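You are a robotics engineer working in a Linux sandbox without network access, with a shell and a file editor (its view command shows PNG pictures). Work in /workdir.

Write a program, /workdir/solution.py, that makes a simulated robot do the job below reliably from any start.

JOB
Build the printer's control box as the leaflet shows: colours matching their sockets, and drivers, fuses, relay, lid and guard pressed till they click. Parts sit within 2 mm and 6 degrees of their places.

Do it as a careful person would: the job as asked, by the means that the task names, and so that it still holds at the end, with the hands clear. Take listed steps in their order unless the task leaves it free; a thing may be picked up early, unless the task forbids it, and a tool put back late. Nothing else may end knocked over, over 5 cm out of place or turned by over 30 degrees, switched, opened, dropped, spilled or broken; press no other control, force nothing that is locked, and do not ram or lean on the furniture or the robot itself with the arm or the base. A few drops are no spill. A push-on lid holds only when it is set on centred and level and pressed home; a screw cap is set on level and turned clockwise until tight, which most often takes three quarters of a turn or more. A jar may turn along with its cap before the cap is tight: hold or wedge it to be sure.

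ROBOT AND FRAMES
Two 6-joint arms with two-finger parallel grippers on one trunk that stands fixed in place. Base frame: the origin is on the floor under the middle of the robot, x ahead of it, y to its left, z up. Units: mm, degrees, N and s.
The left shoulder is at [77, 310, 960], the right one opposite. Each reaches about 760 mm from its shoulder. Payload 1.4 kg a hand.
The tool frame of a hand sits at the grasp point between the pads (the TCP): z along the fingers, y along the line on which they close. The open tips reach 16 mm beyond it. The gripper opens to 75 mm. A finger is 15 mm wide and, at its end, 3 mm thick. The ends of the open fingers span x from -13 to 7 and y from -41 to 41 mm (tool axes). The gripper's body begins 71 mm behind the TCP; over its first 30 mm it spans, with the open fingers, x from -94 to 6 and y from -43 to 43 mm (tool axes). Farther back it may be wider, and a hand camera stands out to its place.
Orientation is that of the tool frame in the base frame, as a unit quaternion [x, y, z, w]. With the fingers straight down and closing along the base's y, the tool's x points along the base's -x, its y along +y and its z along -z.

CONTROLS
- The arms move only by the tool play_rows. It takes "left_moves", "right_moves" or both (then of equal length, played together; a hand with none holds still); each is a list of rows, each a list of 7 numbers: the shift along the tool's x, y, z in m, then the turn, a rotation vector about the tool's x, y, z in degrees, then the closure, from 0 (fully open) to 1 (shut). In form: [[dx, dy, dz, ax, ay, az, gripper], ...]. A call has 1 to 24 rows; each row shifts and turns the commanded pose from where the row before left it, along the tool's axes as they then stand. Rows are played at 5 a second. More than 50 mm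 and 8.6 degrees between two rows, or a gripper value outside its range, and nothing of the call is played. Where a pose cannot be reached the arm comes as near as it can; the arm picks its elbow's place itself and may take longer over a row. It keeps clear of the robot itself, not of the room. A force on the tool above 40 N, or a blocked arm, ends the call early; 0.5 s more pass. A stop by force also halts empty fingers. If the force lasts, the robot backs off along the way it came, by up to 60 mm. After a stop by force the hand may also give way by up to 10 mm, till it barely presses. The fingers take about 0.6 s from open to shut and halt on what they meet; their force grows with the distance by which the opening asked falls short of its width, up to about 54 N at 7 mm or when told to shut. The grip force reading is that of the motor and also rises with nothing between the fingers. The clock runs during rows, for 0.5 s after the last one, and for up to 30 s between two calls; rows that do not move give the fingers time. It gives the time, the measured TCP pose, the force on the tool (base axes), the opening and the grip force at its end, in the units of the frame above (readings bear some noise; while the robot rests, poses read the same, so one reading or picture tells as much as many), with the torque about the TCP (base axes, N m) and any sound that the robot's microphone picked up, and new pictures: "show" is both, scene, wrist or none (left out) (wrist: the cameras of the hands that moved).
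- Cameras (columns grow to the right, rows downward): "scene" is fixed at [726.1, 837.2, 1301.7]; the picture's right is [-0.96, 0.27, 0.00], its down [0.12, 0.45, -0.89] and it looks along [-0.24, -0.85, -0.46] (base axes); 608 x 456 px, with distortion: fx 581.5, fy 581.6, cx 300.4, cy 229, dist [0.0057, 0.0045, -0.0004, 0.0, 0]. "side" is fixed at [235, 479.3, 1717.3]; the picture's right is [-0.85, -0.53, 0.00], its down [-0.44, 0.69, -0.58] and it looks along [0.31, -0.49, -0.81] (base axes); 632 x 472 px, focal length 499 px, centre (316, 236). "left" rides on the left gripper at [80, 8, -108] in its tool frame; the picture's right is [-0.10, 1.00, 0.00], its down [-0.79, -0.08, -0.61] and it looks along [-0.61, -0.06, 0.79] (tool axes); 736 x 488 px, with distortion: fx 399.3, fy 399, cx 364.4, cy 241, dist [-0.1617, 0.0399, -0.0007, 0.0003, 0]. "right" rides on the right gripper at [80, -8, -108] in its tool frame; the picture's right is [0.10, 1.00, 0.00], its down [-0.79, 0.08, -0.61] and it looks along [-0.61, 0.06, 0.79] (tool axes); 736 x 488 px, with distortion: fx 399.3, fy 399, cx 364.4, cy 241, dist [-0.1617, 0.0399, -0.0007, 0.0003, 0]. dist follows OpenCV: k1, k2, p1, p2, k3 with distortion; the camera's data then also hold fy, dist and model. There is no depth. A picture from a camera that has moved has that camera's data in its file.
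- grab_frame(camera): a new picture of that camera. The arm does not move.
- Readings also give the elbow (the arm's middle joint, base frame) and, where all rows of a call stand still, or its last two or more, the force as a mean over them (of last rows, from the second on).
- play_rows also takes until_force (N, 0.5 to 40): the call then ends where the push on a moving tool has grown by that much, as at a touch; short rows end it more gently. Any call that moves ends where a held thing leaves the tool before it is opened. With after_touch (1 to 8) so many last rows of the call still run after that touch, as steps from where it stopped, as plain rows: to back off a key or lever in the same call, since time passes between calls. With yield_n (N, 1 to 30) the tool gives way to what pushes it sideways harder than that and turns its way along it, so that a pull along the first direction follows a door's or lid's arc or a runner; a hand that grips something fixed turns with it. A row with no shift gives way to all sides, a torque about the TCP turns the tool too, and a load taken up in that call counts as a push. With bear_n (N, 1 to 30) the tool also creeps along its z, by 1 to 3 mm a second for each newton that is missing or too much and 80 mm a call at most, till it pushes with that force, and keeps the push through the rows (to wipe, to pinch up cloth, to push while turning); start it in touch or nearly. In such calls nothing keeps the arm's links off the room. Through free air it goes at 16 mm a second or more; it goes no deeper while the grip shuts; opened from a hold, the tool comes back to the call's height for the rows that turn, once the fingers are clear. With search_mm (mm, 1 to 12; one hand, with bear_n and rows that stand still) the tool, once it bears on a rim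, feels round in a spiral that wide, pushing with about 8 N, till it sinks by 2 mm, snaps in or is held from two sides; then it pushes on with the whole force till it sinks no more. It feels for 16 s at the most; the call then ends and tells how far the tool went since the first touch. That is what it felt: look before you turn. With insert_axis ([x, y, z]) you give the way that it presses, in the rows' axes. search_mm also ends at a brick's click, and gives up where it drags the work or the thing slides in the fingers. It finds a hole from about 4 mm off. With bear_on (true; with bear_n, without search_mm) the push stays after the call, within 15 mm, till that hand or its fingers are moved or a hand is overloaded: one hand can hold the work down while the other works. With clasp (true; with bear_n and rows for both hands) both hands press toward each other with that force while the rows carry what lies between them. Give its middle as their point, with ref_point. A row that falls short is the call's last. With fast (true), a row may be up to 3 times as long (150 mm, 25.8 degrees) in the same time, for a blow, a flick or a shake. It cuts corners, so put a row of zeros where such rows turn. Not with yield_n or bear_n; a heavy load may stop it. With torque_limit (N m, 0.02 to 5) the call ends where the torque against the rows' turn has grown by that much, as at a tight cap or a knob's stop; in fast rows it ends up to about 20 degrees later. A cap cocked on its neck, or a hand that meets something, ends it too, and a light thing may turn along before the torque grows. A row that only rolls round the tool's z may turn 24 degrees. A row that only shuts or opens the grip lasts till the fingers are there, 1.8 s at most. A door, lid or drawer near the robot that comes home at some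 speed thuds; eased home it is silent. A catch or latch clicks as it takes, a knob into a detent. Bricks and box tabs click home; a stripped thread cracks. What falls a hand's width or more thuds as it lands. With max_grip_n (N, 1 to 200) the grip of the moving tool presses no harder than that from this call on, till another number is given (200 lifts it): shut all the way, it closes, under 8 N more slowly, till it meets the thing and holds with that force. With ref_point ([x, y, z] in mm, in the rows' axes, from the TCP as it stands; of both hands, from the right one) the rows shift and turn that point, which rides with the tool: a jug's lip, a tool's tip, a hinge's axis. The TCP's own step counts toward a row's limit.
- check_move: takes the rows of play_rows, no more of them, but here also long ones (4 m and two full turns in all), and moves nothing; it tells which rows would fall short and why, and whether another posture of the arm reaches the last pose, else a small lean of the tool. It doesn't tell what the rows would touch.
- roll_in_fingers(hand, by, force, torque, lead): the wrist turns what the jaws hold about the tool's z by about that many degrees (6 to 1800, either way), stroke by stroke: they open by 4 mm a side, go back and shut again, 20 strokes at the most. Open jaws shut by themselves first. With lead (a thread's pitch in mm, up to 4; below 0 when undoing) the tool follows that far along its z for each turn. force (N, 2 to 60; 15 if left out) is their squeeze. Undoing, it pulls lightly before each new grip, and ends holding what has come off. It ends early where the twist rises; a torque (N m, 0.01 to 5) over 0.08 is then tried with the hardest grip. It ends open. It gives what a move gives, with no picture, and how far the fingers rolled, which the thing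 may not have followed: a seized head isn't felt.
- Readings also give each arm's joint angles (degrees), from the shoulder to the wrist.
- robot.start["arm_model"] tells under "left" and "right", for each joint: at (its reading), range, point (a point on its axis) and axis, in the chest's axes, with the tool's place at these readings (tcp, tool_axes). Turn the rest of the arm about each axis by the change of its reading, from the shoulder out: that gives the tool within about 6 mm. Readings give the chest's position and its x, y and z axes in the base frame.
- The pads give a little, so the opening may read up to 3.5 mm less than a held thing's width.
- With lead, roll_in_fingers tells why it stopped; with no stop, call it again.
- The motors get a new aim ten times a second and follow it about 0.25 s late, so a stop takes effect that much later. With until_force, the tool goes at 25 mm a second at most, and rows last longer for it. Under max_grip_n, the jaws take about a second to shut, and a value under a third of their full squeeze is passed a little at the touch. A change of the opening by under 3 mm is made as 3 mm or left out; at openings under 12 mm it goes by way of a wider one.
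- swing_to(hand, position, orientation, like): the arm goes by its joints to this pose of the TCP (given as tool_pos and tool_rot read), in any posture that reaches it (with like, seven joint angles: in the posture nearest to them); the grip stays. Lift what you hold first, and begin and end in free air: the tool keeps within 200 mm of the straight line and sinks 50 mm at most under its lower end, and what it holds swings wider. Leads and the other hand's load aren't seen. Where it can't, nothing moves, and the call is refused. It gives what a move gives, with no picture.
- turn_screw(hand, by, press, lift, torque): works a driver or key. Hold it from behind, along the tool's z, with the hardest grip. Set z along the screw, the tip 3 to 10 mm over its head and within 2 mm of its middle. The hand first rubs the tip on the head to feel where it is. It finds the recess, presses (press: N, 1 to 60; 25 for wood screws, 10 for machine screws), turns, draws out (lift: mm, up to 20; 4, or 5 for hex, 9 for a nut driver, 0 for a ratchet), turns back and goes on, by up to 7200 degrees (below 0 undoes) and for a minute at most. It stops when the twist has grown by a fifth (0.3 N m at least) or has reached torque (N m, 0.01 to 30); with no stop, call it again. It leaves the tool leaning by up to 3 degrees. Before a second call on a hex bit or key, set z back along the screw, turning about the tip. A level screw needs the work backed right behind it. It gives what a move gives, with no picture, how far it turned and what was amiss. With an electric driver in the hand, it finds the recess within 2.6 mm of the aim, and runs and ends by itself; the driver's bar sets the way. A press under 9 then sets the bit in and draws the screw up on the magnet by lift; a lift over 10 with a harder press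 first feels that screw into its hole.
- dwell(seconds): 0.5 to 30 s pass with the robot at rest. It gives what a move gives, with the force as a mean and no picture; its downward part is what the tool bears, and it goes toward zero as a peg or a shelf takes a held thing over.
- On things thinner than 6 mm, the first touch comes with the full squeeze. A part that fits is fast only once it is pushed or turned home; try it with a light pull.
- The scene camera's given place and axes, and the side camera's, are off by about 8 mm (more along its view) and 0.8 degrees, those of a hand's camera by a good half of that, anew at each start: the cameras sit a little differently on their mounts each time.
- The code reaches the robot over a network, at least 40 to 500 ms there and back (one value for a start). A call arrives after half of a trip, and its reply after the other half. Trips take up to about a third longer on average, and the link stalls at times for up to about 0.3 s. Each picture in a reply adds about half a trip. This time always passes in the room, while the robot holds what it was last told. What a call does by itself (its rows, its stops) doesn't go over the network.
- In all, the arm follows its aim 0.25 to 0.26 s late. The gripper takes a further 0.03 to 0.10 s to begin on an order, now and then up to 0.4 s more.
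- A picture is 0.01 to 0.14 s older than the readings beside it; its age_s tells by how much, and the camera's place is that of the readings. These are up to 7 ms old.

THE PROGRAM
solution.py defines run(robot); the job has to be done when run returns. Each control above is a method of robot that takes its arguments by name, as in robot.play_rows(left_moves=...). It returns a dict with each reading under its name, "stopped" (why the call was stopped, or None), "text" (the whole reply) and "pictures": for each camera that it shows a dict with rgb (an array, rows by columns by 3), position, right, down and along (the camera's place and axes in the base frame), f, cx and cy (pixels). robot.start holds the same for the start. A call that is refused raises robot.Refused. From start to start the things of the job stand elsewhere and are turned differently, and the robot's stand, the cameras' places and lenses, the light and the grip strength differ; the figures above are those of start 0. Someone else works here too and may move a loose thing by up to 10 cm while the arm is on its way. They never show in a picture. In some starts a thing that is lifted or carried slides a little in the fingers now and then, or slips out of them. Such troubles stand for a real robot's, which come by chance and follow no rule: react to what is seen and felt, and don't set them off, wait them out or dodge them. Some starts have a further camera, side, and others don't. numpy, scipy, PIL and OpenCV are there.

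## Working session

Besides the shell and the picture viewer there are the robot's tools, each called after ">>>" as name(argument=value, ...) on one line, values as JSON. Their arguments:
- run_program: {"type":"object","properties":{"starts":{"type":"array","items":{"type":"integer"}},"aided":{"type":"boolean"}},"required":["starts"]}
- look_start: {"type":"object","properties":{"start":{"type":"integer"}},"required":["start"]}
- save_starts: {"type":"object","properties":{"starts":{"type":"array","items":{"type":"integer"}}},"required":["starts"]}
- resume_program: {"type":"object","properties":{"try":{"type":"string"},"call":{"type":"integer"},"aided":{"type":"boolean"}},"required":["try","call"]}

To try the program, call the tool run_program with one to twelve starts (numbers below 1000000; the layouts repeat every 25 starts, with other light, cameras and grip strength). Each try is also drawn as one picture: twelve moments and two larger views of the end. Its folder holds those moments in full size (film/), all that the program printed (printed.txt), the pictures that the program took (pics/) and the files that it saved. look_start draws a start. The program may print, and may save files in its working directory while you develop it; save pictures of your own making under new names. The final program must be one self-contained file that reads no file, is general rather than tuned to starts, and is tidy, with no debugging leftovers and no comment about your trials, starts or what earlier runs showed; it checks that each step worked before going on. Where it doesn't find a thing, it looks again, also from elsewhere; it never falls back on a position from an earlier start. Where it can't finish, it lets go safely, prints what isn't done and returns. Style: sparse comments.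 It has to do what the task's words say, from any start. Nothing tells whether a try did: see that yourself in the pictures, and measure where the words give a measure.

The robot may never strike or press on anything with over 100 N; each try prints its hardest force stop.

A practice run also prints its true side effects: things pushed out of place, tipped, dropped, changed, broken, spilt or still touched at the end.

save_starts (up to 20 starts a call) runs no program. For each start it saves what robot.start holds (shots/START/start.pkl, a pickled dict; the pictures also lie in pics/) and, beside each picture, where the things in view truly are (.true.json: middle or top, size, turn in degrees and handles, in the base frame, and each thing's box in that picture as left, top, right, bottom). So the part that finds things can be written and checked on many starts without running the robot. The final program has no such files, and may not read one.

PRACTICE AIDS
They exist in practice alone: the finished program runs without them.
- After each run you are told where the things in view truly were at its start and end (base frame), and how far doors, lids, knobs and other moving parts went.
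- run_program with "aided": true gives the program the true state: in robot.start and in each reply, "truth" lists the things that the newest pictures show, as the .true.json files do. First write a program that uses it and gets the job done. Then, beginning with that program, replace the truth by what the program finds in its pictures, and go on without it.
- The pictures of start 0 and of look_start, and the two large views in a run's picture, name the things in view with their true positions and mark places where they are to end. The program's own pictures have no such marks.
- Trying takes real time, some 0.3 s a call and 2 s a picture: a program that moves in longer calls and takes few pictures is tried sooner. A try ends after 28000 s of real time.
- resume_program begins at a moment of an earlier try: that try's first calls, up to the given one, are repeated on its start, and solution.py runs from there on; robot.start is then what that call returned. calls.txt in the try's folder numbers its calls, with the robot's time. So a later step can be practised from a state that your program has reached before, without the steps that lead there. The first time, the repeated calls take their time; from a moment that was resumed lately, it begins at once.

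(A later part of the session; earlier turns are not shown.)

View /workdir/v/a.png

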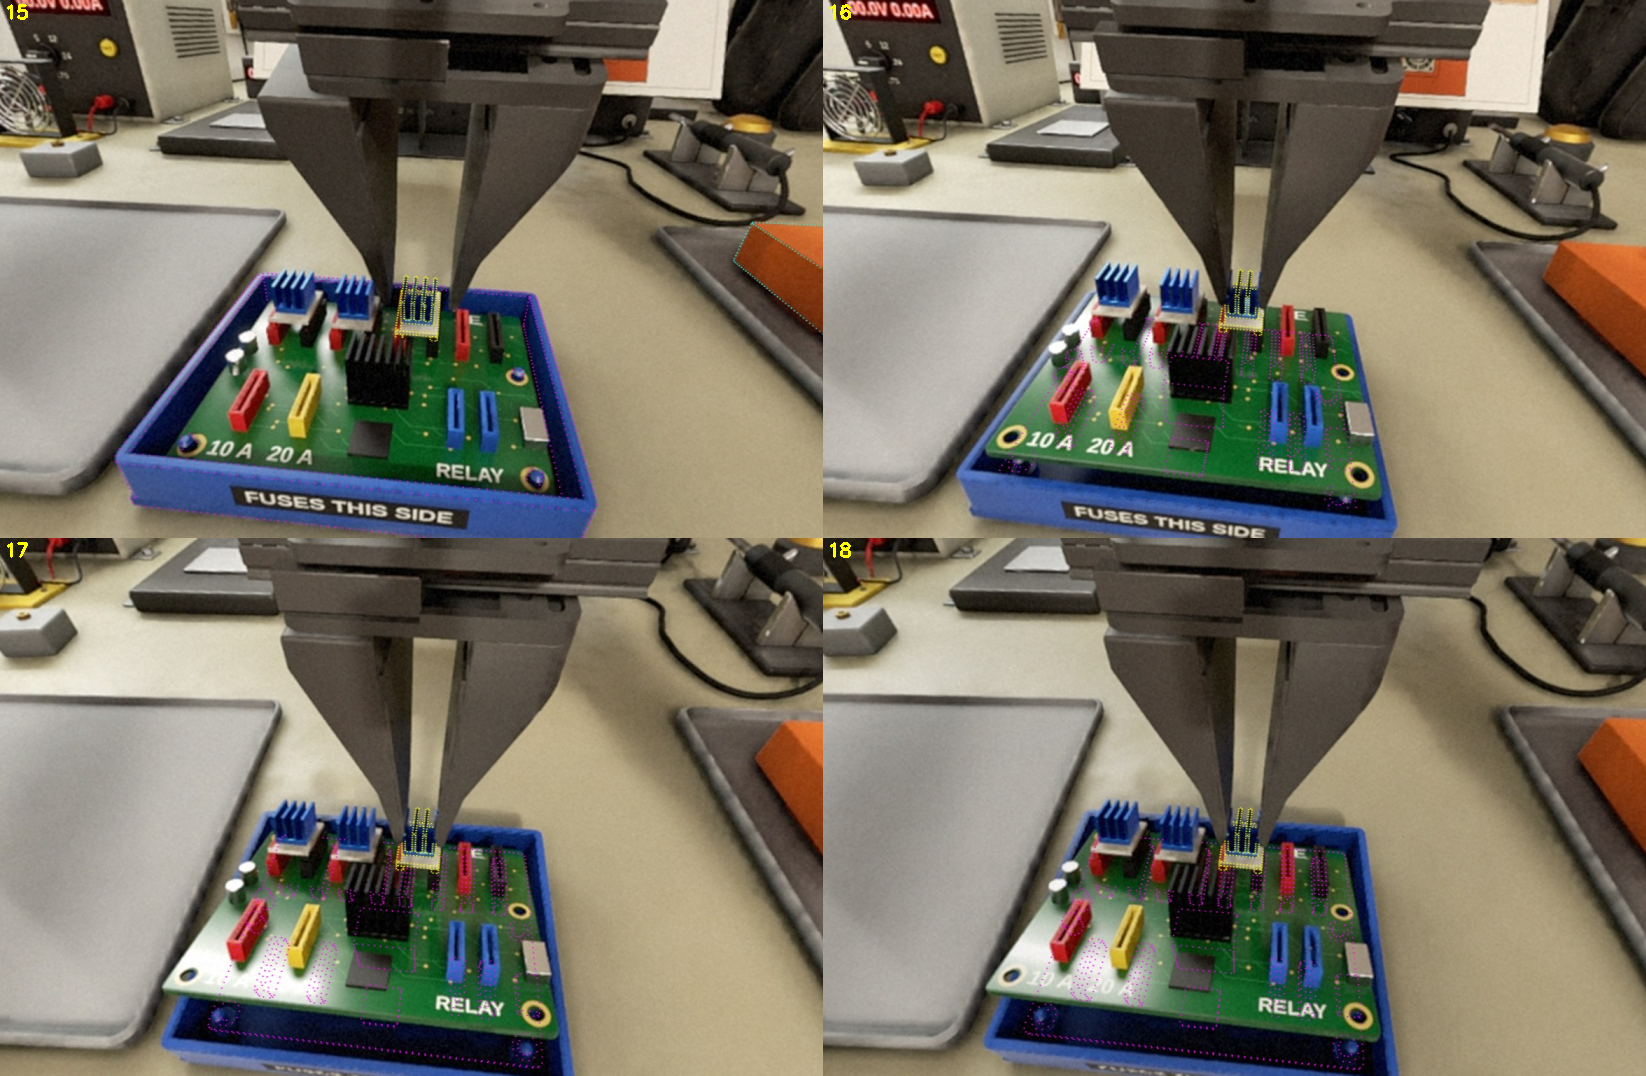

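```bash
cd /workdir && wc -l src/*.py && cat src/g_job.py
```

```text
  173 src/a_geom.py
  310 src/b_vision.py
  119 src/c_parts.py
  248 src/d_world.py
  215 src/e_arm.py
  199 src/f_find.py
  674 src/g_job.py
 1938 total
# ---------------------------------------------------------------- the job

HAND, SPREADS = hand_points()
SQUARE = (0, 90, 180, 270)
TIP = np.array([0., 0, 16])
GIVE = .12  # mm that an arm sinks by its readings, but not in truth, for a newton
RELEASE = 6  # by how much the fingers open to leave a part
STATIONS = [np.array([x, y, TABLE]) for x, ys in ((440, (280, 30, -230, -450)), (570, (-480, -220, 40, 300)),
                                                  (360, (280, 0, -300)), (450, (500, -600))) for y in ys]


class Hopeless(Exception):
    pass


class Missing(Trouble):
    def __init__(self, thing, why='is not where it was'):
        super().__init__('the %s %s' % (thing.name, why))
        self.thing = thing


def hold(point, yaw, tilt):
    R = aim(yaw, tilt)
    return pose(np.asarray(point, float) - R @ PINCH, R)


def grips(middle, across_x, across_y, heights, offsets=(0,)):
    """Grips on a block. Across each axis it has a width and a cost, or None; the first height is the best."""
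    return [(flat(*middle, z, yaw) @ pose((offset, 0, 0)), way[0], way[1] + 3 * abs(offset) + 6 * k)
            for yaw, way in zip(SQUARE, 2 * [across_y, across_x]) if way
            for k, z in enumerate(heights) for offset in offsets]


def tilt_of(T):
    return np.degrees(np.arctan2(-T[..., 2, 0], -T[..., 2, 2]))


def outline(model):
    """Points all round a model's lower side."""
    ring = model.corners[ConvexHull(model.corners[:, :2]).vertices]
    P = np.vstack([np.linspace(a, b, 2 + int(np.linalg.norm(b - a) / 8)) for a, b in zip(ring, np.roll(ring, 1, 0))])
    return np.vstack([P * [1, 1, 0], P * [.5, .5, 0], model.corners])


class Plan:
    """An arm, its tool's pose in the part's frame, the width that it grips, its opening and where the part goes."""

    def __init__(self, arm, grasp, width, opening, place):
        self.arm, self.grasp, self.width, self.opening, self.place = arm, grasp, width, opening, place


class Job:
    def __init__(self, robot):
        self.robot = robot
        self.left, self.right = self.arms = [Arm(robot, 'left'), Arm(robot, 'right')]
        walls = [(flat(x, s * 46.5, 16, yaw), 3, abs(x) / 5)
                 for x in range(-48, 49, 16) for s in (1, -1) for yaw in (0, 180)]
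        walls += [(flat(s * 60.4, y, 16, yaw), 3, 3 + abs(y) / 5)
                  for y in (-17, 0, 20) for s in (1, -1) for yaw in (90, 270)]
        self.case = Thing('case', case_model(), BLUE, 1, walls, .5)
        self.board = Thing('board', board_model(), GREEN, 1, grips((2, -9), (20, 0), (13, 8), [17]), .48)
        self.board.goes_on(self.case, flat(0, -.1, 11.85), 6.5, False)
        ways = grips((0, 0), (12, 0), None, [17.7]) + grips((0, 0), (15.2, 25), (20.3, 25), [11])
        model = driver_model()
        self.drivers = [Thing('driver %d' % k, model, BLUE, 1, ways, .5, 4) for k in (1, 2, 3, 4)]
        # A push outside the pegs tips the board till its corner meets the floor; the last two sockets lie that far out.
        for driver, socket, share in zip(self.drivers, DRIVER_SOCKETS, (0, 0, .5, 1)):
            driver.goes_on(self.board, flat(*socket, 3.1), 7.2)
            driver.lean = twist(share * np.r_[.2, .8, 0, np.radians([-8.2, 2.7, 0])])
        ways = grips((0, 0), (6.3, 0), (19, 25), [16.5])
        self.fuses = [Thing(name, fuse_model(colour), colour, 2, ways, .61, 4.5)
                      for name, colour in zip(FUSE_SOCKETS, (RED, YELLOW))]
        for fuse in self.fuses:
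            fuse.goes_on(self.board, flat(*FUSE_SOCKETS[fuse.name], 2.5), 7.7)
            fuse.span, fuse.spare = 0, -.3
        ways = grips((0, 0), (15.2, 0), (19, 6), [18, 14.5], (0, 3, -3))
        ways += [(pose((0, 0, 11.25), spin(0, side)), 22.5, 30) for side in (90, -90)]
        self.relay = Thing('relay', relay_model(), BLUE, 2, ways, .48, 9)
        self.relay.goes_on(self.board, flat(*RELAY_SOCKET, 2.6), 7.6)
        self.lid = Thing('lid', lid_model(), ORANGE, 2, grips((0, 0), (52, 0), (52, 25), [36]))
        self.lid.goes_on(self.case, flat(0, 0, 17), 5)
        self.lid.span = 42
        self.fan = Thing('fan', fan_model(), None, 4, grips((0, 0), (40, 0), (40, 0), [7.3]), .47, 3.5)
        self.fan.goes_on(self.lid, flat(0, 0, 38.9), 16.5, False)
        self.guard = Thing('guard', guard_model(), None, 4, grips((0, 0), (40, 0), (40, 0), [7]), .6, 3.5)
        self.guard.goes_on(self.lid, flat(0, 0, 48.9), 6.5)
        self.trays = [Thing('tray', tray_model(), SLATE, 2) for _ in range(2)]
        self.todo = [self.board, *self.drivers, *self.fuses, self.relay, self.lid, self.fan, self.guard]
        self.world = World(self.arms, [self.case, *self.todo, *self.trays])
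        self.finder = Finder(self.world, self.trays)
        self.parked, self.busy, self.holders, self.attempt, self.failed = set(), self.left, [], None, []

    # -- getting about

    def terrain(self, without=()):
        return Terrain(self.world, self.trays, without)

    def load(self, arm):
        return next((t for t in self.world.things if t.parent is arm), None)

    def in_hand(self, part):
        return inv(part.parent.tool()) @ self.world.where(part)

    def underside(self, arm):
        """Points under a hand and what it holds, in the tool's frame."""
        part = self.load(arm)
        return np.vstack([HAND + SPREADS * arm.width] + ([xf(self.in_hand(part), outline(part.model))] if part else []))

    def park(self, arm):
        if arm not in self.parked:
            side = np.sign(arm.kin.base[1])
            self.cross(arm, hold((270, side * 400, 950), side * 20, 0))
            self.parked.add(arm)

    def travel(self, arm, goal, **options):
        self.park(self.right if arm is self.left else self.left)
        if arm in self.parked:
            arm.sync(arm.cmd)
        self.parked.discard(arm)
        self.busy = arm
        self.cross(arm, goal, **options)

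    def cross(self, arm, goal, **options):
        """Go up, across at the lowest level that is clear, and down."""
        terrain, start = self.terrain(), arm.tool()
        points = np.vstack([self.underside(arm), HAND + SPREADS * 75 * (1 - options.get('closure', arm.closure))])
        for level in min(start[2, 3], goal[2, 3]) + np.arange(0, 200, 8):
            A, B = (raised(T, max(0, level - T[2, 3])) for T in (start, goal))
            up, down = arm.line(start, A), arm.line(B, goal)
            qs = np.linspace(up[-1], down[0], 50)
            if terrain.room(arm.kin.tool(qs + self.world.error(arm, qs)), points).min() > 15:
                break
        arm.glide(np.vstack([up, qs, down]), **options)

    # -- searching

    def landmarks(self, arm, but=()):
        eye = self.world.locate(arm)[0][:3, 3]
        return [t for t in self.world.things if t not in but and t.T is not None and t.parent is None
                and np.linalg.norm(self.world.where(t)[:3, 3] - eye) < 230 + 2.5 * t.model.half.max()]

    def scan(self, point, distance, turn):
        """Look at a point past the fingertips with the best placed hand; returns that arm, or None."""
        for arm in sorted(self.arms, key=lambda a: abs(a.kin.base[1] - point[1]) + 1000 * bool(self.load(a))):
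            radial = np.degrees(np.arctan2(*(point - arm.kin.base)[1::-1]))
            for tilt, more in ((5, 0), (-5, 0), (12, 0), (-15, 0), (20, 0), (28, 10), (35, 40)):
                R = aim(radial + turn, tilt)
                goal = pose(point - R @ (arm.mount[:3, 3] + (distance + more) * unit(np.array([-.4, 0, 1]))), R)
                if arm.kin.slack(arm.solve(goal)) > 2:
                    self.travel(arm, goal, show=True, closure=arm.closure * bool(self.load(arm)))
                    arm.look(also=self.landmarks(arm))
                    return arm
        return None

    def inspect(self, thing, point):
        """Look closely, and from other sides, till it is clear whether and how the thing lies at a point."""
        failures = evidence = 0
        for distance, turn in ((235, 0), (195, 0), (195, 40), (195, -40)):
            arm = self.scan(point, distance + .6 * thing.model.half.max(), turn)
            if arm is None:
                continue
            if thing.T is None:
                spots = [p for p in self.finder.spots(arm, arm.last, thing) if np.linalg.norm(p - point) < 50]
                if not spots:
                    return
                point = min(spots, key=lambda p: np.linalg.norm(p - point))
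            else:
                point = xf(thing.T, thing.model.centre)
            before, lead = thing.T, self.finder.identify(arm, arm.last, thing, point)
            if lead is None:
                failures, evidence = failures + 1, 0
            else:
                evidence = lead + evidence * (before is not None and apart(thing, before, thing.T) < 30)
            if failures == 2 or evidence > 12:
                return

    def search(self, near=None):
        """Look over the table, first about a point, till every thing is found."""
        things = sorted(self.world.things, key=lambda t: (t in self.trays, t.model.half.max() < 30, t is self.case))
        for turn, self.finder.lenience in ((0, 0), (30, .04), (-30, .08)):
            points = STATIONS[:] if near is None else [near, *sorted(STATIONS, key=lambda p: np.linalg.norm(p - near))]
            tried = []
            while points and (wanted := [t for t in things if t.T is None]):
                point = points.pop(0)
                arm = self.scan(point, 360, turn)
                if arm is None:
                    continue
                for tray in [t for t in wanted if t in self.trays][:1]:
                    if self.finder.find_tray(arm, arm.last, tray) and abs(tray.T[0, 3] - 20 - point[0]) > 20:
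                        points.insert(0, tray.T[:3, 3] - [20, 0, 0])
                leads = [(t, p) for t in wanted if t not in self.trays for p in self.finder.spots(arm, arm.last, t)]
                for thing, spot in leads:
                    taken = any((np.abs(xf(inv(t.T), spot) - t.model.centre) < t.model.half + 10).all()
                                for t in wanted if t.T is not None and t not in self.trays)
                    again = any(model is thing.model and np.linalg.norm(spot - p) < 15 for model, p in tried)
                    unlikely = not turn and thing not in (self.case, self.relay) and (spot[:2] > (640, 530)).any()
                    if thing.T is None and not (taken or again or unlikely):
                        tried.append((thing.model, spot))
                        self.inspect(thing, spot)
        if any(t.T is None for t in things):
            raise Hopeless('not found: ' + ', '.join(t.name for t in things if t.T is None))

    # -- planning

    def strain(self, arm, T):
        """What it costs to work with the tool at these poses; infinite beyond the reach."""
        q = arm.solve(T)
        slack = arm.kin.slack(q)
        tilt = tilt_of(T)
        cost = np.abs(tilt - 6) / 2 + np.maximum(14 - slack, 0) * 1.5 + np.interp(q[..., 2], (0, 52, 58), (90, 3.6, 0))
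        cost += 1.5 * np.maximum(np.abs(tilt - 6) - 42, 0) + np.maximum(np.abs(q[..., 0]) - 50, 0)
        for bad in self.failed:
            off = np.linalg.norm((T - bad)[..., :3, :], axis=-2)
            cost = cost + 12 * ((off[..., 3] < 20) & (off[..., :3].max(-1) < .3))
        return np.where((slack > 3) & (np.abs(T[..., 2, 1]) < .2) & (T[..., 2, 2] < -.5), cost, np.inf)

    def grasps(self, arm, part):
        """The ways in which the arm can take a part, or holds it: tool poses in its frame, widths, openings, costs."""
        if part.parent is arm:
            return (np.array([a]) for a in (inv(self.in_hand(part)), part.plan.width, part.plan.opening, 0))
        tilts = np.arange(-180, 180, 3)
        grasps = np.concatenate([frame @ hold((0, 0, 0), 0, tilts) for frame, _, _ in part.grips])
        widths, costs = np.repeat([g[1:] for g in part.grips], len(tilts), 0).T
        tools, terrain = self.world.where(part) @ grasps, self.terrain()
        costs = costs + self.strain(arm, tools)
        grasps, tools, widths, costs = (a[np.isfinite(costs)] for a in (grasps, tools, widths, costs))
        rooms = [terrain.room(tools, HAND + SPREADS * (widths + gap)[:, None, None]) for gap in (6, 9, 12, 17)]
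        narrow = np.min(rooms[2:], 0) < np.minimum(np.min(rooms[:2], 0) - 1, 1)
        room = np.where(narrow, np.min(rooms[:2], 0), np.min(rooms[2:], 0))
        lift = np.clip(2.6 - room, 0, part.lift)
        grasps[:, :3, 3] += lift[:, None] * self.world.where(part)[2, :3]
        hidden = self.terrain([part]).room(tools, np.linspace(arm.mount[:3, 3], PINCH, 24)[:-2]) < 0
        costs += 3 * lift + 6 * np.maximum(2.6 - room - lift, 0) + 40 * hidden + 15 * narrow
        return (a[room + lift > .8] for a in (grasps, widths, widths + np.where(narrow, 9, 17), costs))

    def plan(self, part, places, costs=0, tilts=(-58, 58)):
        """The cheapest way to take a part and bring it to one of these places, or None."""
        terrain, held, best = self.terrain([part]), part.parent in self.arms, (np.inf, None)
        costs = np.broadcast_to(costs, len(places))
        for arm in [part.parent] if held else self.arms:
            grasps, widths, openings, extra = self.grasps(arm, part)
            x, y, z = np.einsum('pi,gij->jgp', places[:, 2, :3], grasps[:, :3, :3])
            tilt = np.degrees(np.arctan2(-x, -z))
            g, p = np.nonzero((np.abs(y) < (.19 if held else .06)) & (tilts[0] < tilt) & (tilt < tilts[1]))
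            bound = extra[g] + costs[p] + np.abs(tilt[g, p] - 6) / 2
            for k in np.array_split(np.argsort(bound), len(bound) // 1000 + 1):
                if not len(k) or bound[k[0]] >= best[0]:
                    break
                tools = places[p[k]] @ grasps[g[k]]
                total = extra[g[k]] + costs[p[k]] + self.strain(arm, tools)
                i = np.flatnonzero(total < best[0])
                hands = HAND + SPREADS * (widths[g[k[i]], None, None] + RELEASE)
                i = i[terrain.room(tools[i], hands) > 2 - 3 * held]
                if len(i):
                    j = k[i[total[i].argmin()]]
                    best = total[i].min(), Plan(arm, grasps[g[j]], widths[g[j]], openings[g[j]], places[p[j]])
        return best[1]

    def seats(self, part):
        return self.world.where(part.base) @ part.seat @ part.symmetries @ part.lean

    def least_tilt(self, arm, places, point, yaws):
        """For each place of the case, the least tilt at which the arm reaches a point of it."""
        tilts = np.arange(0, 41, 2)
        q = arm.solve(places[:, None, None] @ hold(point, np.array(yaws)[:, None], tilts))
        return np.where((arm.kin.slack(q) > 10) & (q[..., 2] > 50), tilts, 60).min((1, 2))

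    def awkwardness(self, places):
        """How badly the arms have to stretch or twist to fill the case at these places."""
< truncated lines 279-365 >
..., PINCH)) > 3.5:
                raise Missing(part)
            width = arm.shut(60 if part.clicks else 40)
            if plan.width - 3.5 < width < widest:
                break
            arm.open_to(plan.opening)
            if width < widest or nearer == 6:
                raise Missing(part)
        plan.width = max(plan.width, arm.width)
        # The pads centre the part and set it square to themselves.
        off = untwist(pose(-PINCH) @ inv(arm.tool()) @ goal @ pose(PINCH)) * [1, 0, 1, 0, 1, 0]
        held = arm.tool() @ pose(PINCH) @ twist(off) @ pose(-PINCH) @ inv(plan.grasp)
        world.put(part, inv(world.locate(arm)[0]) @ held, .35, .7, arm)
        world.unsettle(part, .3)
        start = arm.tool()
        arm.rise(22, show=True)
        self.check_hold(part)
        if part in self.fuses and self.holder_follows(part, held):
            arm.move(start, speed=6)
            self.let_go(part, plan.opening)
            raise Missing(part, 'jams in its holder')

    def holder_follows(self, fuse, stood):
        """Whether the dark face of the holder shows under a lifted fuse rather than where it stood."""
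        def light(T):
            T = inv(self.world.locate(fuse.parent)[0]) @ T
            eye = inv(T)[:2, 3]
            face = np.c_[eye / np.abs(eye / HOLDER).max() + disc(0, 0, 1.8), np.full(12, 3)]
            return np.median(fuse.parent.last.colours(fuse.parent.last.pixel(xf(T, face))).mean(1))

        upright = stood[2, 2] > .95 and stood[2, 3] < TRAY + 5
        return upright and light(self.world.where(fuse)) < .7 * light(stood)

    def check_hold(self, part, landmarks=()):
        """Look how a part sits in the fingers; it may have slid or dropped."""
        arm = part.parent
        self.world.unsettle(part, .06)
        if arm.look(part, also=landmarks)[0] is False or arm.width < part.plan.width - 3.5:
            raise Missing(part)

    def let_go(self, part, opening, onto=None):
        arm = part.parent
        arm.open_to(opening)
        self.world.attach(part, onto)
        arm.rise(40, show=True)

    def set_down(self, part):
        """Put a held part on the table or a tray, and see where it comes to rest."""
        arm, place = part.parent, part.plan.place
        self.attempt = place @ inv(self.in_hand(part))
        self.travel(arm, raised(self.attempt, 20), show=True)
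        self.check_hold(part, self.landmarks(arm))
        goal = raised(place, 6) @ inv(self.in_hand(part))
        arm.move(goal, speed=8)
        arm.creep(goal, xf(self.in_hand(part), part.model.centre), (2.5, 2.5, 2), (1.5, 1.5, 3), tries=8)
        arm.sink((self.world.where(part) - place)[2, 3] + 1.5)
        arm.relax()
        self.let_go(part, part.plan.opening)
        self.finder.settle(part, part.T, (self.finder.floor(part.T[:3, 3]), 0))
        if not arm.look(part)[0]:
            raise Missing(part)

    def gap(self, part, seat):
        """Where the part is, seen from its seat."""
        return inv(self.world.where(part.base) @ seat) @ self.world.where(part)

    def aside(self, part, seat, offset):
        return np.linalg.norm(self.gap(part, seat)[:2, 3] - part.lean[:2, 3] / 2 - offset)

    def entry(self, part, seat):
        """How far the highest of its feet has gone in."""
        return part.depth - xf(self.gap(part, seat), part.model.feet)[:, 2].max()

    def line_up(self, part, seat, offset):
        """Bring a held part just over its seat."""
        arm, world = part.parent, self.world
        touch, degrees = part.depth + angle(part.lean) / 6, (.8, .8, min(.6, 15 / part.model.half[0]))

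        def goal(height):
            place = world.where(part.base) @ seat @ pose((*offset, 0)) @ part.lean
            return raised(place, touch + height) @ inv(self.in_hand(part))

        def check(may_hide=True):
            self.check_hold(part)
            world.unsettle(part.base, .03)
            seen = world.track(arm, arm.last, part.base)
            if part is self.lid and not may_hide:
                seen = world.track(arm, arm.last, self.board) or seen
            elif part.base is self.board and (not seen or tilt_of(arm.tool()) > 40):
                seen = world.track(arm, arm.last, self.case) or seen
            if not (seen or may_hide and seen is None):
                raise Missing(part.base)

        if np.linalg.norm(self.gap(part, seat)[:3, 3]) > touch + 20:
            if part.model.half[0] > 30:
                # A broad part hides its seat, so the first look is from beside it.
                terrain, points = self.terrain(), self.underside(arm)
                peeks = [goal(height) @ pose((0, side * 1.3 * part.model.half[0], 0))
                         for height in (40, 70) for side in (1, -1)]
                self.travel(arm, min(peeks, key=lambda T: (terrain.room(T, points) < 12, arm.solve(T)[2] < 40,
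                                                           np.linalg.norm((T - arm.tool())[:3, 3]))), show=True)
                check(False)
            self.travel(arm, goal(25), show=True)
            check(part.model.half[0] > 30)
        arm.move(goal(9), speed=12, show=True)
        check()
        for _ in range(5):
            there = arm.creep(goal(-1.2), self.in_hand(part)[:3, 3], (.5, .35, 2.5), degrees, 6.2)
            before = self.gap(part, seat)
            if before[2, 3] < touch + 1:
                if self.aside(part, seat, offset) < 1.1 or before[2, 3] < part.depth - 2.5:
                    break
                arm.rise(7)
            check()
            if there and np.abs((before - self.gap(part, seat))[:2, 3]).max() < .35:
                break

    def push_home(self, part, seat, offset):
        """Lower and press a part that is lined up. False if it only rests on the rim."""
        arm, world, point = part.parent, self.world, self.in_hand(part)[:3, 3]
        arm.clicked = False
        arm.sink(self.gap(part, seat)[2, 3] - part.depth + 1)
        if self.aside(part, seat, offset) > 1.9 and self.gap(part, seat)[2, 3] > part.depth - 2.5:
            return False
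        heights = []
        for force in (3, 7, 11, 15, 18, 21, 24, 27) if part.clicks else (1.5, 2.5, 3, 4, 4, 4, 5, 5):
            pressing = arm.press(force, point, -(world.where(part.base) @ seat @ part.lean)[:3, 2])
            heights.append(self.gap(part, seat)[2, 3] + GIVE * force)
            astray = force < 8 and self.aside(part, seat, offset) > 5
            if not pressing or astray or (arm.clicked if part.clicks else heights[-1] < 1 and force > 2):
                break
        arm.relax()
        world.strain(arm, force / 2)
        world.unsettle(part, .3)
        world.unsettle(part.base, .3)
        if arm.clicked or not part.clicks:
            return arm.clicked or heights[-1] < max(part.depth - 3.5, heights[0] - 2.2)
        world.unsettle(part, 1)
        self.check_hold(part)
        world.track(arm, arm.last, part.base)
        return self.entry(part, seat) > 2.2 and self.aside(part, seat, (0, 0)) < 3

    def lift_off(self, part, seat):
        """Raise a part off the rim. If the board comes up with it, it was in: both go back, and the answer is False."""
        arm, board = part.parent, self.board
        arm.rise(6, show=True)
        if part.base is not board:
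            return True
        self.world.loosen(board, (.5, .5, 4), (4, 4, .5))
        arm.look(self.case, board)
        lifted = ((board.T - board.seat) @ seat)[2, 3] > 3
        self.world.put(board, board.seat, .5, .4, self.case)
        if lifted:
            arm.rise(-6)
            self.push_home(part, seat, self.gap(part, seat)[:2, 3])
        return not lifted

    def thumb(self, arm, part, seat, turn):
        """Press a part along its own axis with the fingertips; if it is cocked, on its higher side."""
        world, gap = self.world, self.gap(part, seat)
        most = np.minimum(.45 * part.model.half[:2], 5)
        height = max(P[:, 2].max() for P, _, _ in part.model.solids if np.ptp(P[:, 1]) > 9)
        top = xf(world.where(part), (*part.grips[0][0][:2, 3] + np.clip(35 * gap[2, :2], -most, most), height))
        goal = pose(top - turn @ TIP, turn)
        arm.move(raised(goal, 6), speed=10, closure=1 - part.span / 75)
        arm.creep(goal, TIP, (.8, .6, 2), (2, 2, 3), 4)
        arm.sink(xf(arm.tool(), TIP)[2] - top[2] + 1)
        for force in (4, 10, 16, 21, 25, 28) if part.clicks else (2, 4):
            if not arm.press(force, TIP, -(world.where(part.base) @ seat @ part.lean @ gap)[:3, 2]) or arm.clicked:
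                break
        arm.relax()
        world.unsettle(part.base, .5)
        arm.rise(30)
        arm.open_to(part.plan.opening + 15, show=True)

    def is_home(self, arm, part, seat):
        """Look at a part that has been let go on its seat."""
        if arm.clicked:
            self.world.put(part, seat, .3, .5, part.base)
        else:
            cocked = 10 if part.model.half.max() < 15 else 3
            self.world.put(part, raised(seat, 1), (.7, .7, 2), (cocked, cocked, 1), part.base)
        seen = arm.look(part.base, part)[1]
        gap = self.gap(part, seat)
        return arm.clicked if part.clicks else seen and np.abs(gap[:3, 3]).max() < 1.5 and angle(gap) < 3

    def insert(self, part):
        arm, world, self.attempt = part.parent, self.world, None
        seat = min(part.seat @ part.symmetries, key=lambda S: angle(inv(world.where(part.base) @ S) @ part.plan.place))
        x, y = self.in_hand(part)[1, :2]
        for along, across in 2 * [(0, 0)] + [(1, 0), (-1, 0), (0, .7), (0, -.7), (2, 0), (-2, 0), (0, 0)]:
            offset = across * x - along * y, across * y + along * x
            self.line_up(part, seat, offset)
            if self.push_home(part, seat, offset) or not self.lift_off(part, seat):
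                break
        else:
            raise Hopeless('the %s does not go in' % part.name)
        turn = arm.tool()[:3, :3]
        self.let_go(part, part.plan.width + RELEASE, part.base)
        self.finish(arm, part, seat, turn)

    def finish(self, arm, part, seat, turn):
        """See that a part is home, or press it there. One that stays out counts as loose, and is taken afresh."""
        for presses in range(4):
            if self.is_home(arm, part, seat):
                return
            if presses == 3 or self.entry(part, seat) < 1:
                break
            self.thumb(arm, part, seat, turn)
        self.world.attach(part, None)
        self.world.unsettle(part, 1.1)
        raise Trouble('the %s does not go home' % part.name)

    def seating(self, part):
        """A plan to seat a part in one grip, or None. A fallen fuse cannot be stood up, so it goes in from the side."""
        return self.plan(part, self.seats(part), tilts=(-40, 58) if part in self.fuses else (-16, 38))

    def fetch(self, part):
        """Get a part into a grip with which it can be seated; stand it up or turn it first where need be."""
        if part in self.fuses and self.world.where(part)[2, 2] < .9:
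            part.model = fuse_model(part.colour, True)
        for _ in range(5):
            if plan := self.seating(part):
                return self.take(part, plan)
            self.shift(part, *self.rests(part))
        raise Hopeless('there is no way to bring the %s to its place' % part.name)

    def shift(self, part, places, costs):
        """Move a thing to the best of these places."""
        plan = self.plan(part, places, costs)
        if plan is None:
            raise Missing(part, 'cannot be moved from where it seems to be')
        self.take(part, plan)
        self.set_down(part)

    def place_case(self):
        """Bring the case to where both arms can work in it."""
        for _ in range(4):
            places = self.case_places()
            if not len(places):
                return
            costs = self.awkwardness(places)
            now = np.inf if self.case.parent else self.awkwardness(self.world.where(self.case)[None])[0]
            if now < costs.min() + 8:
                return
            self.shift(self.case, places[costs < now], 4 * costs[costs < now])

    # -- the whole job

    def recover(self, trouble):
        """Get clear and forget what is not where it was; returns the point at which to look for it."""
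        arm, world = self.busy, self.world
        if self.attempt is not None:
            self.failed.append(self.attempt)
        lost = world.bottom(trouble.thing) if isinstance(trouble, Missing) else self.load(arm)
        arm.move(raised(arm.tool(), max(0, TABLE + 90 - arm.tool()[2, 3])), speed=10)
        if lost is None:
            return None
        if lost.parent is arm and arm.width > 1.5:
            for much in (.3, 3):
                world.unsettle(lost, much)
                if arm.width > lost.plan.width - 3.5 and arm.look(lost)[0]:
                    return None
            self.give_up_hold(arm)
        point = np.r_[world.where(lost)[:2, 3], TABLE]
        lost.T = lost.parent = None
        return point

    def give_up_hold(self, arm):
        """Lower whatever the hand holds onto a free spot, by touch, and let it go."""
        part = self.load(arm)
        plan = self.plan(part, *self.rests(part))
        if plan:
            self.travel(arm, raised(plan.place, 20) @ inv(self.in_hand(part)))
        arm.touch_down()
        self.let_go(part, part.plan.opening)

    def install(self, part):
        near = None
        for _ in range(8):
            try:
                self.search(near)
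                if self.case.parent is None and self.case.T[2, 2] < .999:
                    self.finder.settle(self.case, self.case.T, (self.finder.floor(self.case.T[:3, 3]), 0))
                self.holders = self.holders or [fuse.T[:3, 3] for fuse in self.fuses]
                if part is self.board and part.parent is None:
                    self.place_case()
                self.fetch(part)
                return self.insert(part)
            except Trouble as trouble:
                print('Again with the %s: %s.' % (part.name, trouble))
                near = self.recover(trouble)
        raise Hopeless('too many mishaps with the ' + part.name)

    def build(self):
        for arm in self.arms:
            for _ in range(2):
                self.world.calibrate(arm, arm.view)
            arm.sync()
        while self.todo:
            self.install(self.todo[0])
            self.todo.pop(0)

    def withdraw(self):
        for arm in self.arms:
            if self.load(arm):
                self.give_up_hold(arm)
        for arm in self.arms:
            self.park(arm)


def run(robot):
    job = Job(robot)
    for step in (job.build, job.withdraw):
        try:
            step()
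        except Exception as trouble:
            print('Stopped: %s.' % trouble)
    print('Not done: ' + ', '.join(part.name for part in job.todo) if job.todo else 'The control box is built.')
```

```bash
cd /workdir && sed -n 275,372p src/g_job.py
```

```text
    def case_places(self):
        """Places for the case on the bare table between the trays, as near the front as it goes."""
        terrain = self.terrain([self.case])
        middles = np.array([self.world.where(tray)[:3, 3] for tray in self.trays])
        rim = outline(self.case.model) * [1.13, 1.16, 0]
        places = []
        for yaw in np.arange(0, 360, 7.5):
            depth = (np.abs(spin(2, yaw)[0, :2]) * self.case.model.half[:2]).sum()
            x, y = np.meshgrid(middles[:, 0].mean() - 105 + depth + np.arange(0, 130, 10),
                               np.arange(*np.sort(middles[:, 1]) + [200, -200], 6))
            T = pose(np.stack([x, y, 0 * x + TABLE], -1), spin(2, yaw))
            free = terrain.under(xf(T, rim)).max(-1) < TABLE + 1
            places += [row[ok][0] for row, ok in zip(T, free) if ok.any()]
        return np.reshape(places, (-1, 4, 4))

    def rests(self, part):
        """Places to set a part down and their costs: on its feet if possible, else ready to be stood up."""
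        terrain, small = self.terrain([part]), part.model.half.max() < 15
        grid = np.mgrid[-130:131:20, -65:66:13, 4:5].reshape(3, -1).T
        spots = np.vstack([xf(self.world.where(tray), grid) for tray in self.trays])
        radius = 29 if small else np.linalg.norm(part.model.half[:2]) + 4
        around = np.c_[np.vstack([disc(0, 0, r, 24) for r in np.linspace(0, radius, 6)]), np.zeros(144)]
        spots = spots[terrain.under(spots[:, None] + around).max(1) < TRAY + 1.5]
        for holder in self.holders:
            spots = spots[np.linalg.norm(spots - holder, axis=1) > radius + 16]
        feet = part.model.feet.max(0)
        steady = .65 * np.degrees(np.arctan2(feet[[1, 0]], part.model.centre[2])) * small
        stands = feet[:2].min() > 1
        turns = [(spin(axis, lean), abs(lean) * 2.5 + 500 * (not stands))
                 for axis in (0, 1) for lean in range(-24, 25, 3) if abs(lean) <= steady[axis]]
        turns += [(spin(axis, side + lean), 200 + abs(lean))
                  for axis in (0, 1) for side in (90, -90) for lean in range(-30, 31, 10) if small]
        R = (spin(2, np.arange(0, 360, 15))[:, None] @ [R for R, _ in turns]).reshape(-1, 3, 3)
        cost = np.tile([cost for _, cost in turns], 24)
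        origins = -R @ part.model.centre - np.outer(((part.model.corners - part.model.centre) @ R[:, 2].T).min(0), UP)
        places, costs = [np.empty((0, 4, 4))], [[]]
        for arm, reach in itertools.product(self.arms, (320, 420)):
            out, chosen = (spots - arm.kin.base)[:, :2], []
            far = np.linalg.norm(out, axis=1)
            for k in np.argsort(np.abs(far - reach) + np.abs(out[:, 1]) / 5):
                if len(chosen) < 4 and all(np.linalg.norm(spots[k] - spots[j]) > 40 for j in chosen):
                    chosen.append(k)
                    askew = np.abs(R[:, :2, 2] @ unit(out[k]) + (1 if stands else -.35))
                    places.append(pose(spots[k] + origins, R))
                    costs.append(cost + np.where(cost < 200, 0, 100 * askew + abs(far[k] - 420) / 4))
        places, costs = np.concatenate(places), np.concatenate(costs)
        if not stands and self.world.known(part.base):
            T, parent, part.parent = part.T, part.parent, None
            for k in np.argsort(costs)[:200]:
                part.T = self.finder.tipped(part.model, places[k], TRAY)
                costs[k] -= 150 * bool(self.seating(part))
            part.T, part.parent = T, parent
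        return places, costs

    # -- handling

    def take(self, part, plan):
        arm, world, part.plan = plan.arm, self.world, plan
        if part.parent is arm:
            return
        planned = world.where(part)
        self.attempt = planned @ plan.grasp
        for height in (65, 24, 3):
            goal = raised(world.where(part) @ plan.grasp, height) @ pose((0, 0, -.4 * height * (height > 3)))
            if height == 65:
                self.travel(arm, goal, show=True, closure=0)
            else:
                arm.move(goal, speed=8 if height == 3 else 20, show=True, closure=1 - plan.opening / 75)
            seen = arm.look(part, also=self.landmarks(arm, [part, *self.trays]))[0]
            if not (seen or seen is None and height < 65):
                raise Missing(part)
            moved = inv(planned) @ world.where(part)
            if height == 65 and (angle(moved) > 12 or np.linalg.norm(moved[:3, 3]) > 25):
                raise Trouble('the %s lies elsewhere' % part.name)
        widest = part.spare + (np.ptp(part.model.corners @ plan.grasp[:3, 1]) if part.clicks else plan.width)
        # Too wide a grip has caught a holder or a rim as well: the part is nearer to the camera than it seemed.
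        for nearer in (0, 3, 6):
            sight = unit((world.locate(arm)[0] - world.where(part))[:3, 3])
            goal = pose(nearer * sight) @ world.where(part) @ plan.grasp
            arm.creep(goal, PINCH, (1, .7, .7), (1, 1.5, 1.5))
            if np.linalg.norm(xf(goal, PINCH) - xf(arm.tool(), PINCH)) > 3.5:
                raise Missing(part)
            width = arm.shut(60 if part.clicks else 40)
            if plan.width - 3.5 < width < widest:
                break
            arm.open_to(plan.opening)
            if width < widest or nearer == 6:
                raise Missing(part)
        plan.width = max(plan.width, arm.width)
        # The pads centre the part and set it square to themselves.
        off = untwist(pose(-PINCH) @ inv(arm.tool()) @ goal @ pose(PINCH)) * [1, 0, 1, 0, 1, 0]
        held = arm.tool() @ pose(PINCH) @ twist(off) @ pose(-PINCH) @ inv(plan.grasp)
        world.put(part, inv(world.locate(arm)[0]) @ held, .35, .7, arm)
        world.unsettle(part, .3)
        start = arm.tool()
        arm.rise(22, show=True)
        self.check_hold(part)
```

```bash
cd /workdir && cat src/e_arm.py && cat dev/r116.py
```

```text
# ---------------------------------------------------------------- moving a soft arm

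class Trouble(Exception):
    pass


class Arm:
    """q holds the joint angles as read and cmd as commanded; goals are true poses of the tool."""
    STIFFNESS = np.radians([80, 80, 80, 14, 10, 10])

    def __init__(self, robot, name):
        self.robot, self.name, self.kin = robot, name, Kinematics(robot.start, name)
        self.world = self.slot = self.seen_at = self.last = None
        self.lash, self.closure, self.q, self.clicked = 0., 0., self.kin.q0, False
        self.drag = np.zeros((2, 6))
        self.shapes = {}
        self.read(robot.start, False)
        self.view = View(robot.start['pictures'][name])
        self.mount = inv(self.kin.tool(self.q)) @ self.view.given
        self.cmd = self.q

    def shape(self):
        opening = round(self.width * 2) / 2
        if opening not in self.shapes:
            self.shapes[opening] = hand_model(opening)
        return self.shapes[opening]

    def read(self, reply, pictures=True):
        picture = reply.get('pictures', {}).get(self.name) if pictures else None
        self.view = View(picture) if picture else None
        key = self.name + '_'
        q = self.kin.joints(pose(reply[key + 'tool_pos'], Rotation.from_quat(reply[key + 'tool_rot']).as_matrix()))
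        self.lash, self.q = np.clip(self.lash + (q[0] - self.q[0]) / .2, -1, 1), q
        self.width = reply[key + 'grip_width']
        self.clicked |= any(line.startswith('heard') and ('snap' in line or 'click' in line)
                            for line in reply['text'].split('\n'))

    def sync(self, q=None):
        """Make the commanded pose known again by giving it outright."""
        self.cmd = q = self.q if q is None else q
        T = self.kin.tool(q)
        with contextlib.suppress(self.robot.Refused):
            self.read(self.robot.swing_to(hand=self.name, position=T[:3, 3].tolist(), like=np.insert(q, 2, 0).tolist(),
                                          orientation=Rotation.from_matrix(T[:3, :3]).as_quat().tolist()))

    def play(self, commands, still=0, show=False, closure=None, **options):
        """Command these joint angles, one set a row."""
        self.closure = self.closure if closure is None else closure
        path = [self.cmd]
        for q in commands:
            step = inv(self.kin.tool(path[-1])) @ self.kin.tool(q)
            count = int(max(np.linalg.norm(step[:3, 3]) / 45, angle(step) / 7.8)) + 1
            path += list(np.linspace(path[-1], q, count + 1)[1:])
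        path = np.array(path + [path[-1]] * still)
        T = self.kin.tool(path)
        steps = untwist(inv(T[:-1]) @ T[1:]) * np.repeat([.001, 180 / np.pi], 3)
        rows = np.c_[np.where(np.abs(steps) < 1e-9, 0, steps), np.full(len(steps), self.closure)].tolist()
        for i in range(0, len(rows), 24):
            last = dict(show='wrist') if show and i + 24 >= len(rows) else {}
            reply = self.robot.play_rows(**{self.name + '_moves': rows[i:i + 24]}, **options, **last)
            self.read(reply)
            if reply['stopped'] or 'out of reach' in reply['text']:
                self.sync()
                raise Trouble('the %s arm was stopped: %s' % (self.name, reply['stopped'] or 'out of reach'))
        self.cmd = path[-1]

    def look(self, *things, also=()):
        """Track these things in a fresh picture; those in also only serve as landmarks."""
        if self.view is None:
            self.play([], 1, show=True)
        self.last, self.view = self.view, None
        self.world.age(self)
        seen = [self.world.track(self, self.last, thing, False) for thing in also]
        if seen.count(False) > 1 and not any(seen):
            self.world.strain(self, 40)
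            seen = [self.world.track(self, self.last, thing, False) for thing in also]
        for thing, there in zip(also, seen):
            if there is False:
                self.world.unsettle(thing, .7)
        return [self.world.track(self, self.last, thing) for thing in things]

    def tool(self):
        return self.world.where(self)

    def solve(self, T, straightest=1):
        """The joint readings at which the tool is truly at T."""
        true = q = self.kin.joints(T, straightest)
        for _ in range(2):
            q = true - self.world.error(self, q)
        return q

    def friction(self, q, way):
        """How far the command has to lead each joint to keep it moving that way."""
        w = xf(self.kin.tool(q), self.kin.wrist) - self.kin.base
        band = np.array([.4, .55 - .2 * way[1] + .0026 * np.hypot(w[0], w[1]), .95, .9, .9, .9])
        return way * (band + np.where(way > 0, *self.drag))

    def follow(self, qs, show=False, closure=None):
        """Lead the joints along these readings against their friction, then let them rest."""
        qs = np.array([self.q, *qs])
        commands = []
        for i in range(len(qs) - 1):
            rest = qs[min(i + 5, len(qs) - 1)] - qs[max(min(i, len(qs) - 6), 0)]
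            commands.append(qs[i + 1] + self.friction(qs[i + 1], np.sign(rest) * (np.abs(rest) > .12)))
        self.play(commands + [commands[-1]] * 3 + [qs[-1]], 1, show, closure)

    def line(self, A, B):
        """Readings along a straight line, as far as the arm reaches."""
        return self.solve(between(A, B, np.linspace(0, 1, 16)), 12)

    def glide(self, qs, speed=28, **options):
        """Pass through these readings at about speed mm a row, easing in and out."""
        qs = np.vstack([self.q, np.clip(qs, *self.kin.limits.T + [[3], [-3]])])
        T = self.kin.tool(qs)
        steps = untwist(inv(T[:-1]) @ T[1:]).reshape(-1, 2, 3)
        ends = np.cumsum([0, *(np.linalg.norm(steps, axis=2) * [1, 260]).max(1) + 1e-6])
        left, marks = 0., []
        while left < ends[-1] - .2 or not marks:
            marks.insert(0, ends[-1] - left)
            left += min(speed, 1 + .9 * left, 6 + .5 * (ends[-1] - left))
        self.follow(np.array([np.interp(marks, ends, q) for q in qs.T]).T, **options)

    def move(self, goal, **options):
        self.glide(self.line(self.tool(), goal), **options)

    def rise(self, height, **options):
        self.move(raised(self.tool(), height), speed=8, **options)

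    def nudge(self, dq):
        """Pulse the joints on by dq and learn their friction from how far they got."""
        q, way = self.q, np.sign(dq)
        rows = 2 if np.abs(dq).max() < .6 else 4
        self.play([q + dq + self.friction(q, way)] * rows + [q + dq], 1)
        short = np.clip((dq - (self.q - q)) * way, -.4, .4)
        stuck = np.abs(self.q - q) < .03
        for side, moved in enumerate((way > 0, way < 0)):
            self.drag[side] += moved * np.where(stuck, np.maximum(.6 * short, .1), .5 * short)
        self.drag = np.clip(self.drag, -.6, .8)

    def creep(self, goal, point, mm, degrees, rise=0., tries=14):
        """Bring a point of the tool within mm (x, y, height) of its place at goal, or rise mm above it.

        With a rise, it aims so that lowering the shoulder alone sets the point on its place, and it ends
        if the point gets there by itself. x and y are along and across the fingers' plane.
        """
        self.drag *= .6
        if self.kin.slack(self.solve(goal)) < -4:
            raise Trouble('a pose is out of reach')
        self.sync(self.cmd)
        for attempt in range(tries + 1):
            T = self.tool()
            level = np.c_[np.cross(goal[:3, 1], UP), goal[:3, 1], UP].T
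            A = np.kron(np.eye(2), level @ T[:3, :3]) @ adjoint(pose(-point))
            J = A @ self.kin.jacobian(self.q + self.world.error(self, self.q))
            miss = np.r_[level @ (xf(goal, point) - xf(T, point)), level @ rotvec(goal[:3, :3] @ T[:3, :3].T)]
            W = np.eye(6)
            if rise:
                if miss[2] > -.3 * rise:
                    return False
                W[:2, 2] = -J[:2, 1] / J[2, 1]
            miss = W @ miss + rise * np.eye(6)[2]
            scale = 1 / np.r_[mm, np.radians(degrees)] / (1 + max(0, attempt - 6) * .12)
            J, miss = scale[:, None] * (W @ J), scale * miss
            if np.abs(miss).max() < 1 or attempt == tries:
                return np.abs(miss).max() < 1
            best, caution = (np.inf, None), .004 if attempt < 6 else .02
            for chosen in itertools.product((0, 1), repeat=6):
                K = J * chosen
                noise = (K * K).sum(0)
                dq = np.linalg.solve(K.T @ K + np.diag(caution * noise + .01), K.T @ miss)
                cost = ((miss - K @ dq) ** 2).sum() + noise @ (.06 ** 2 + caution * dq ** 2)
                if any(chosen) and cost < best[0]:
                    best = cost, dq
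            self.nudge(best[1] * min(1, 2.5 / np.abs(best[1]).max()))

    def open_to(self, opening, show=False):
        self.play([], 3, show, max(0, 1 - opening / 75))

    def shut(self, force):
        """Returns the width that is held; it is infinite if the fingers catch on something."""
        try:
            self.play([], 5, closure=1, max_grip_n=force)
        except Trouble:
            return np.inf
        return self.width

    def sink(self, mm):
        """Lower the hand by the shoulder alone."""
        dq = np.eye(6)[1] * mm / -(self.tool()[2, :3] @ self.kin.jacobian(self.q)[:3, 1])
        self.play([self.q + self.friction(self.q, np.sign(dq)) + dq * share for share in (.3, .6, 1, 1)], 2)

    def touch_down(self):
        """Lower the hand till it, or what it holds, meets something."""
        down = np.r_[-.004 * self.kin.tool(self.cmd)[2, :3], 0, 0, 0, self.closure].tolist()
        for _ in range(5):
            reply = self.robot.play_rows(**{self.name + '_moves': [down] * 15}, until_force=5)
            self.read(reply)
            if reply['stopped'] or 'touch' in reply['text']:
                break
        self.sync()

    def press(self, force, point, way):
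        """Lead the joints so that a point of the tool pushes that way with this force. False if the arm balks."""
        J, way = self.kin.jacobian(self.q), way @ self.tool()[:3, :3]
        turns = np.sign(np.linalg.lstsq(J, np.r_[way, 0, 0, 0], rcond=None)[0]) * [0, 1, 1, 1, 0, 0]
        lead = way @ (adjoint(pose(-point)) @ J)[:3] * force * (180 / np.pi / 1000) / self.STIFFNESS
        goal = self.q + lead + .7 * self.friction(self.q, turns)
        try:
            self.play([(self.cmd + goal) / 2, goal], 3)
        except Trouble:
            return False
        return True

    def relax(self):
        self.play([(self.cmd + self.q) / 2, self.q], 2)
def run(robot):
    robot=_Counter(robot);real=robot.start
    f=types.SimpleNamespace(start=pickle.load(open('/workdir/shots/116/start.pkl','rb')),Refused=robot.Refused)
    j=Job(f);w=j.world;j.robot=robot
    for a in j.arms:
        for _ in range(2): w.calibrate(a,a.view)
        a.robot=robot;a.read(real,False);a.view=None;a.seen_at=a.q;a.closure=1-a.width/75;a.sync()
    a=j.left;j.parked={j.right};j.busy=a
    w.put(j.case,flat(451,-61,750,-92),(2,2,.3),(.3,.3,1));w.put(j.board,j.board.seat,.4,.3,j.case)
    for d in j.drivers[:2]: w.put(d,d.seat,.1,.3,j.board)
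    j.todo=j.todo[3:];d=j.drivers[2]
    for t,T in ((j.trays[0],flat(502,185,750,-89)),(j.trays[1],flat(514,-394,750,-90)),(j.lid,flat(519,-316,754,-90)),(j.fan,flat(474,-432,754,-90)),(j.guard,flat(459,-501,754,-148)),
                (j.fuses[0],flat(470,294,754,-89)),(j.fuses[1],flat(535,295,754,-89)),(j.drivers[3],flat(471,246,754,-89))):
        w.put(t,T,(1.5,1.5,.3),(.3,.3,1))
    print(a.look(j.case,j.board));a.look(j.case,j.board)
    d.plan=Plan(a,None,12,29,None);w.put(d,d.seat,1,1,j.board);a.clicked=False
    try: j.finish(a,d,d.seat,a.tool()[:3,:3])
    except Trouble as t: print(t);j.recover(t)
    for p in j.drivers[2:]: j.install(p)
    j.withdraw()
```

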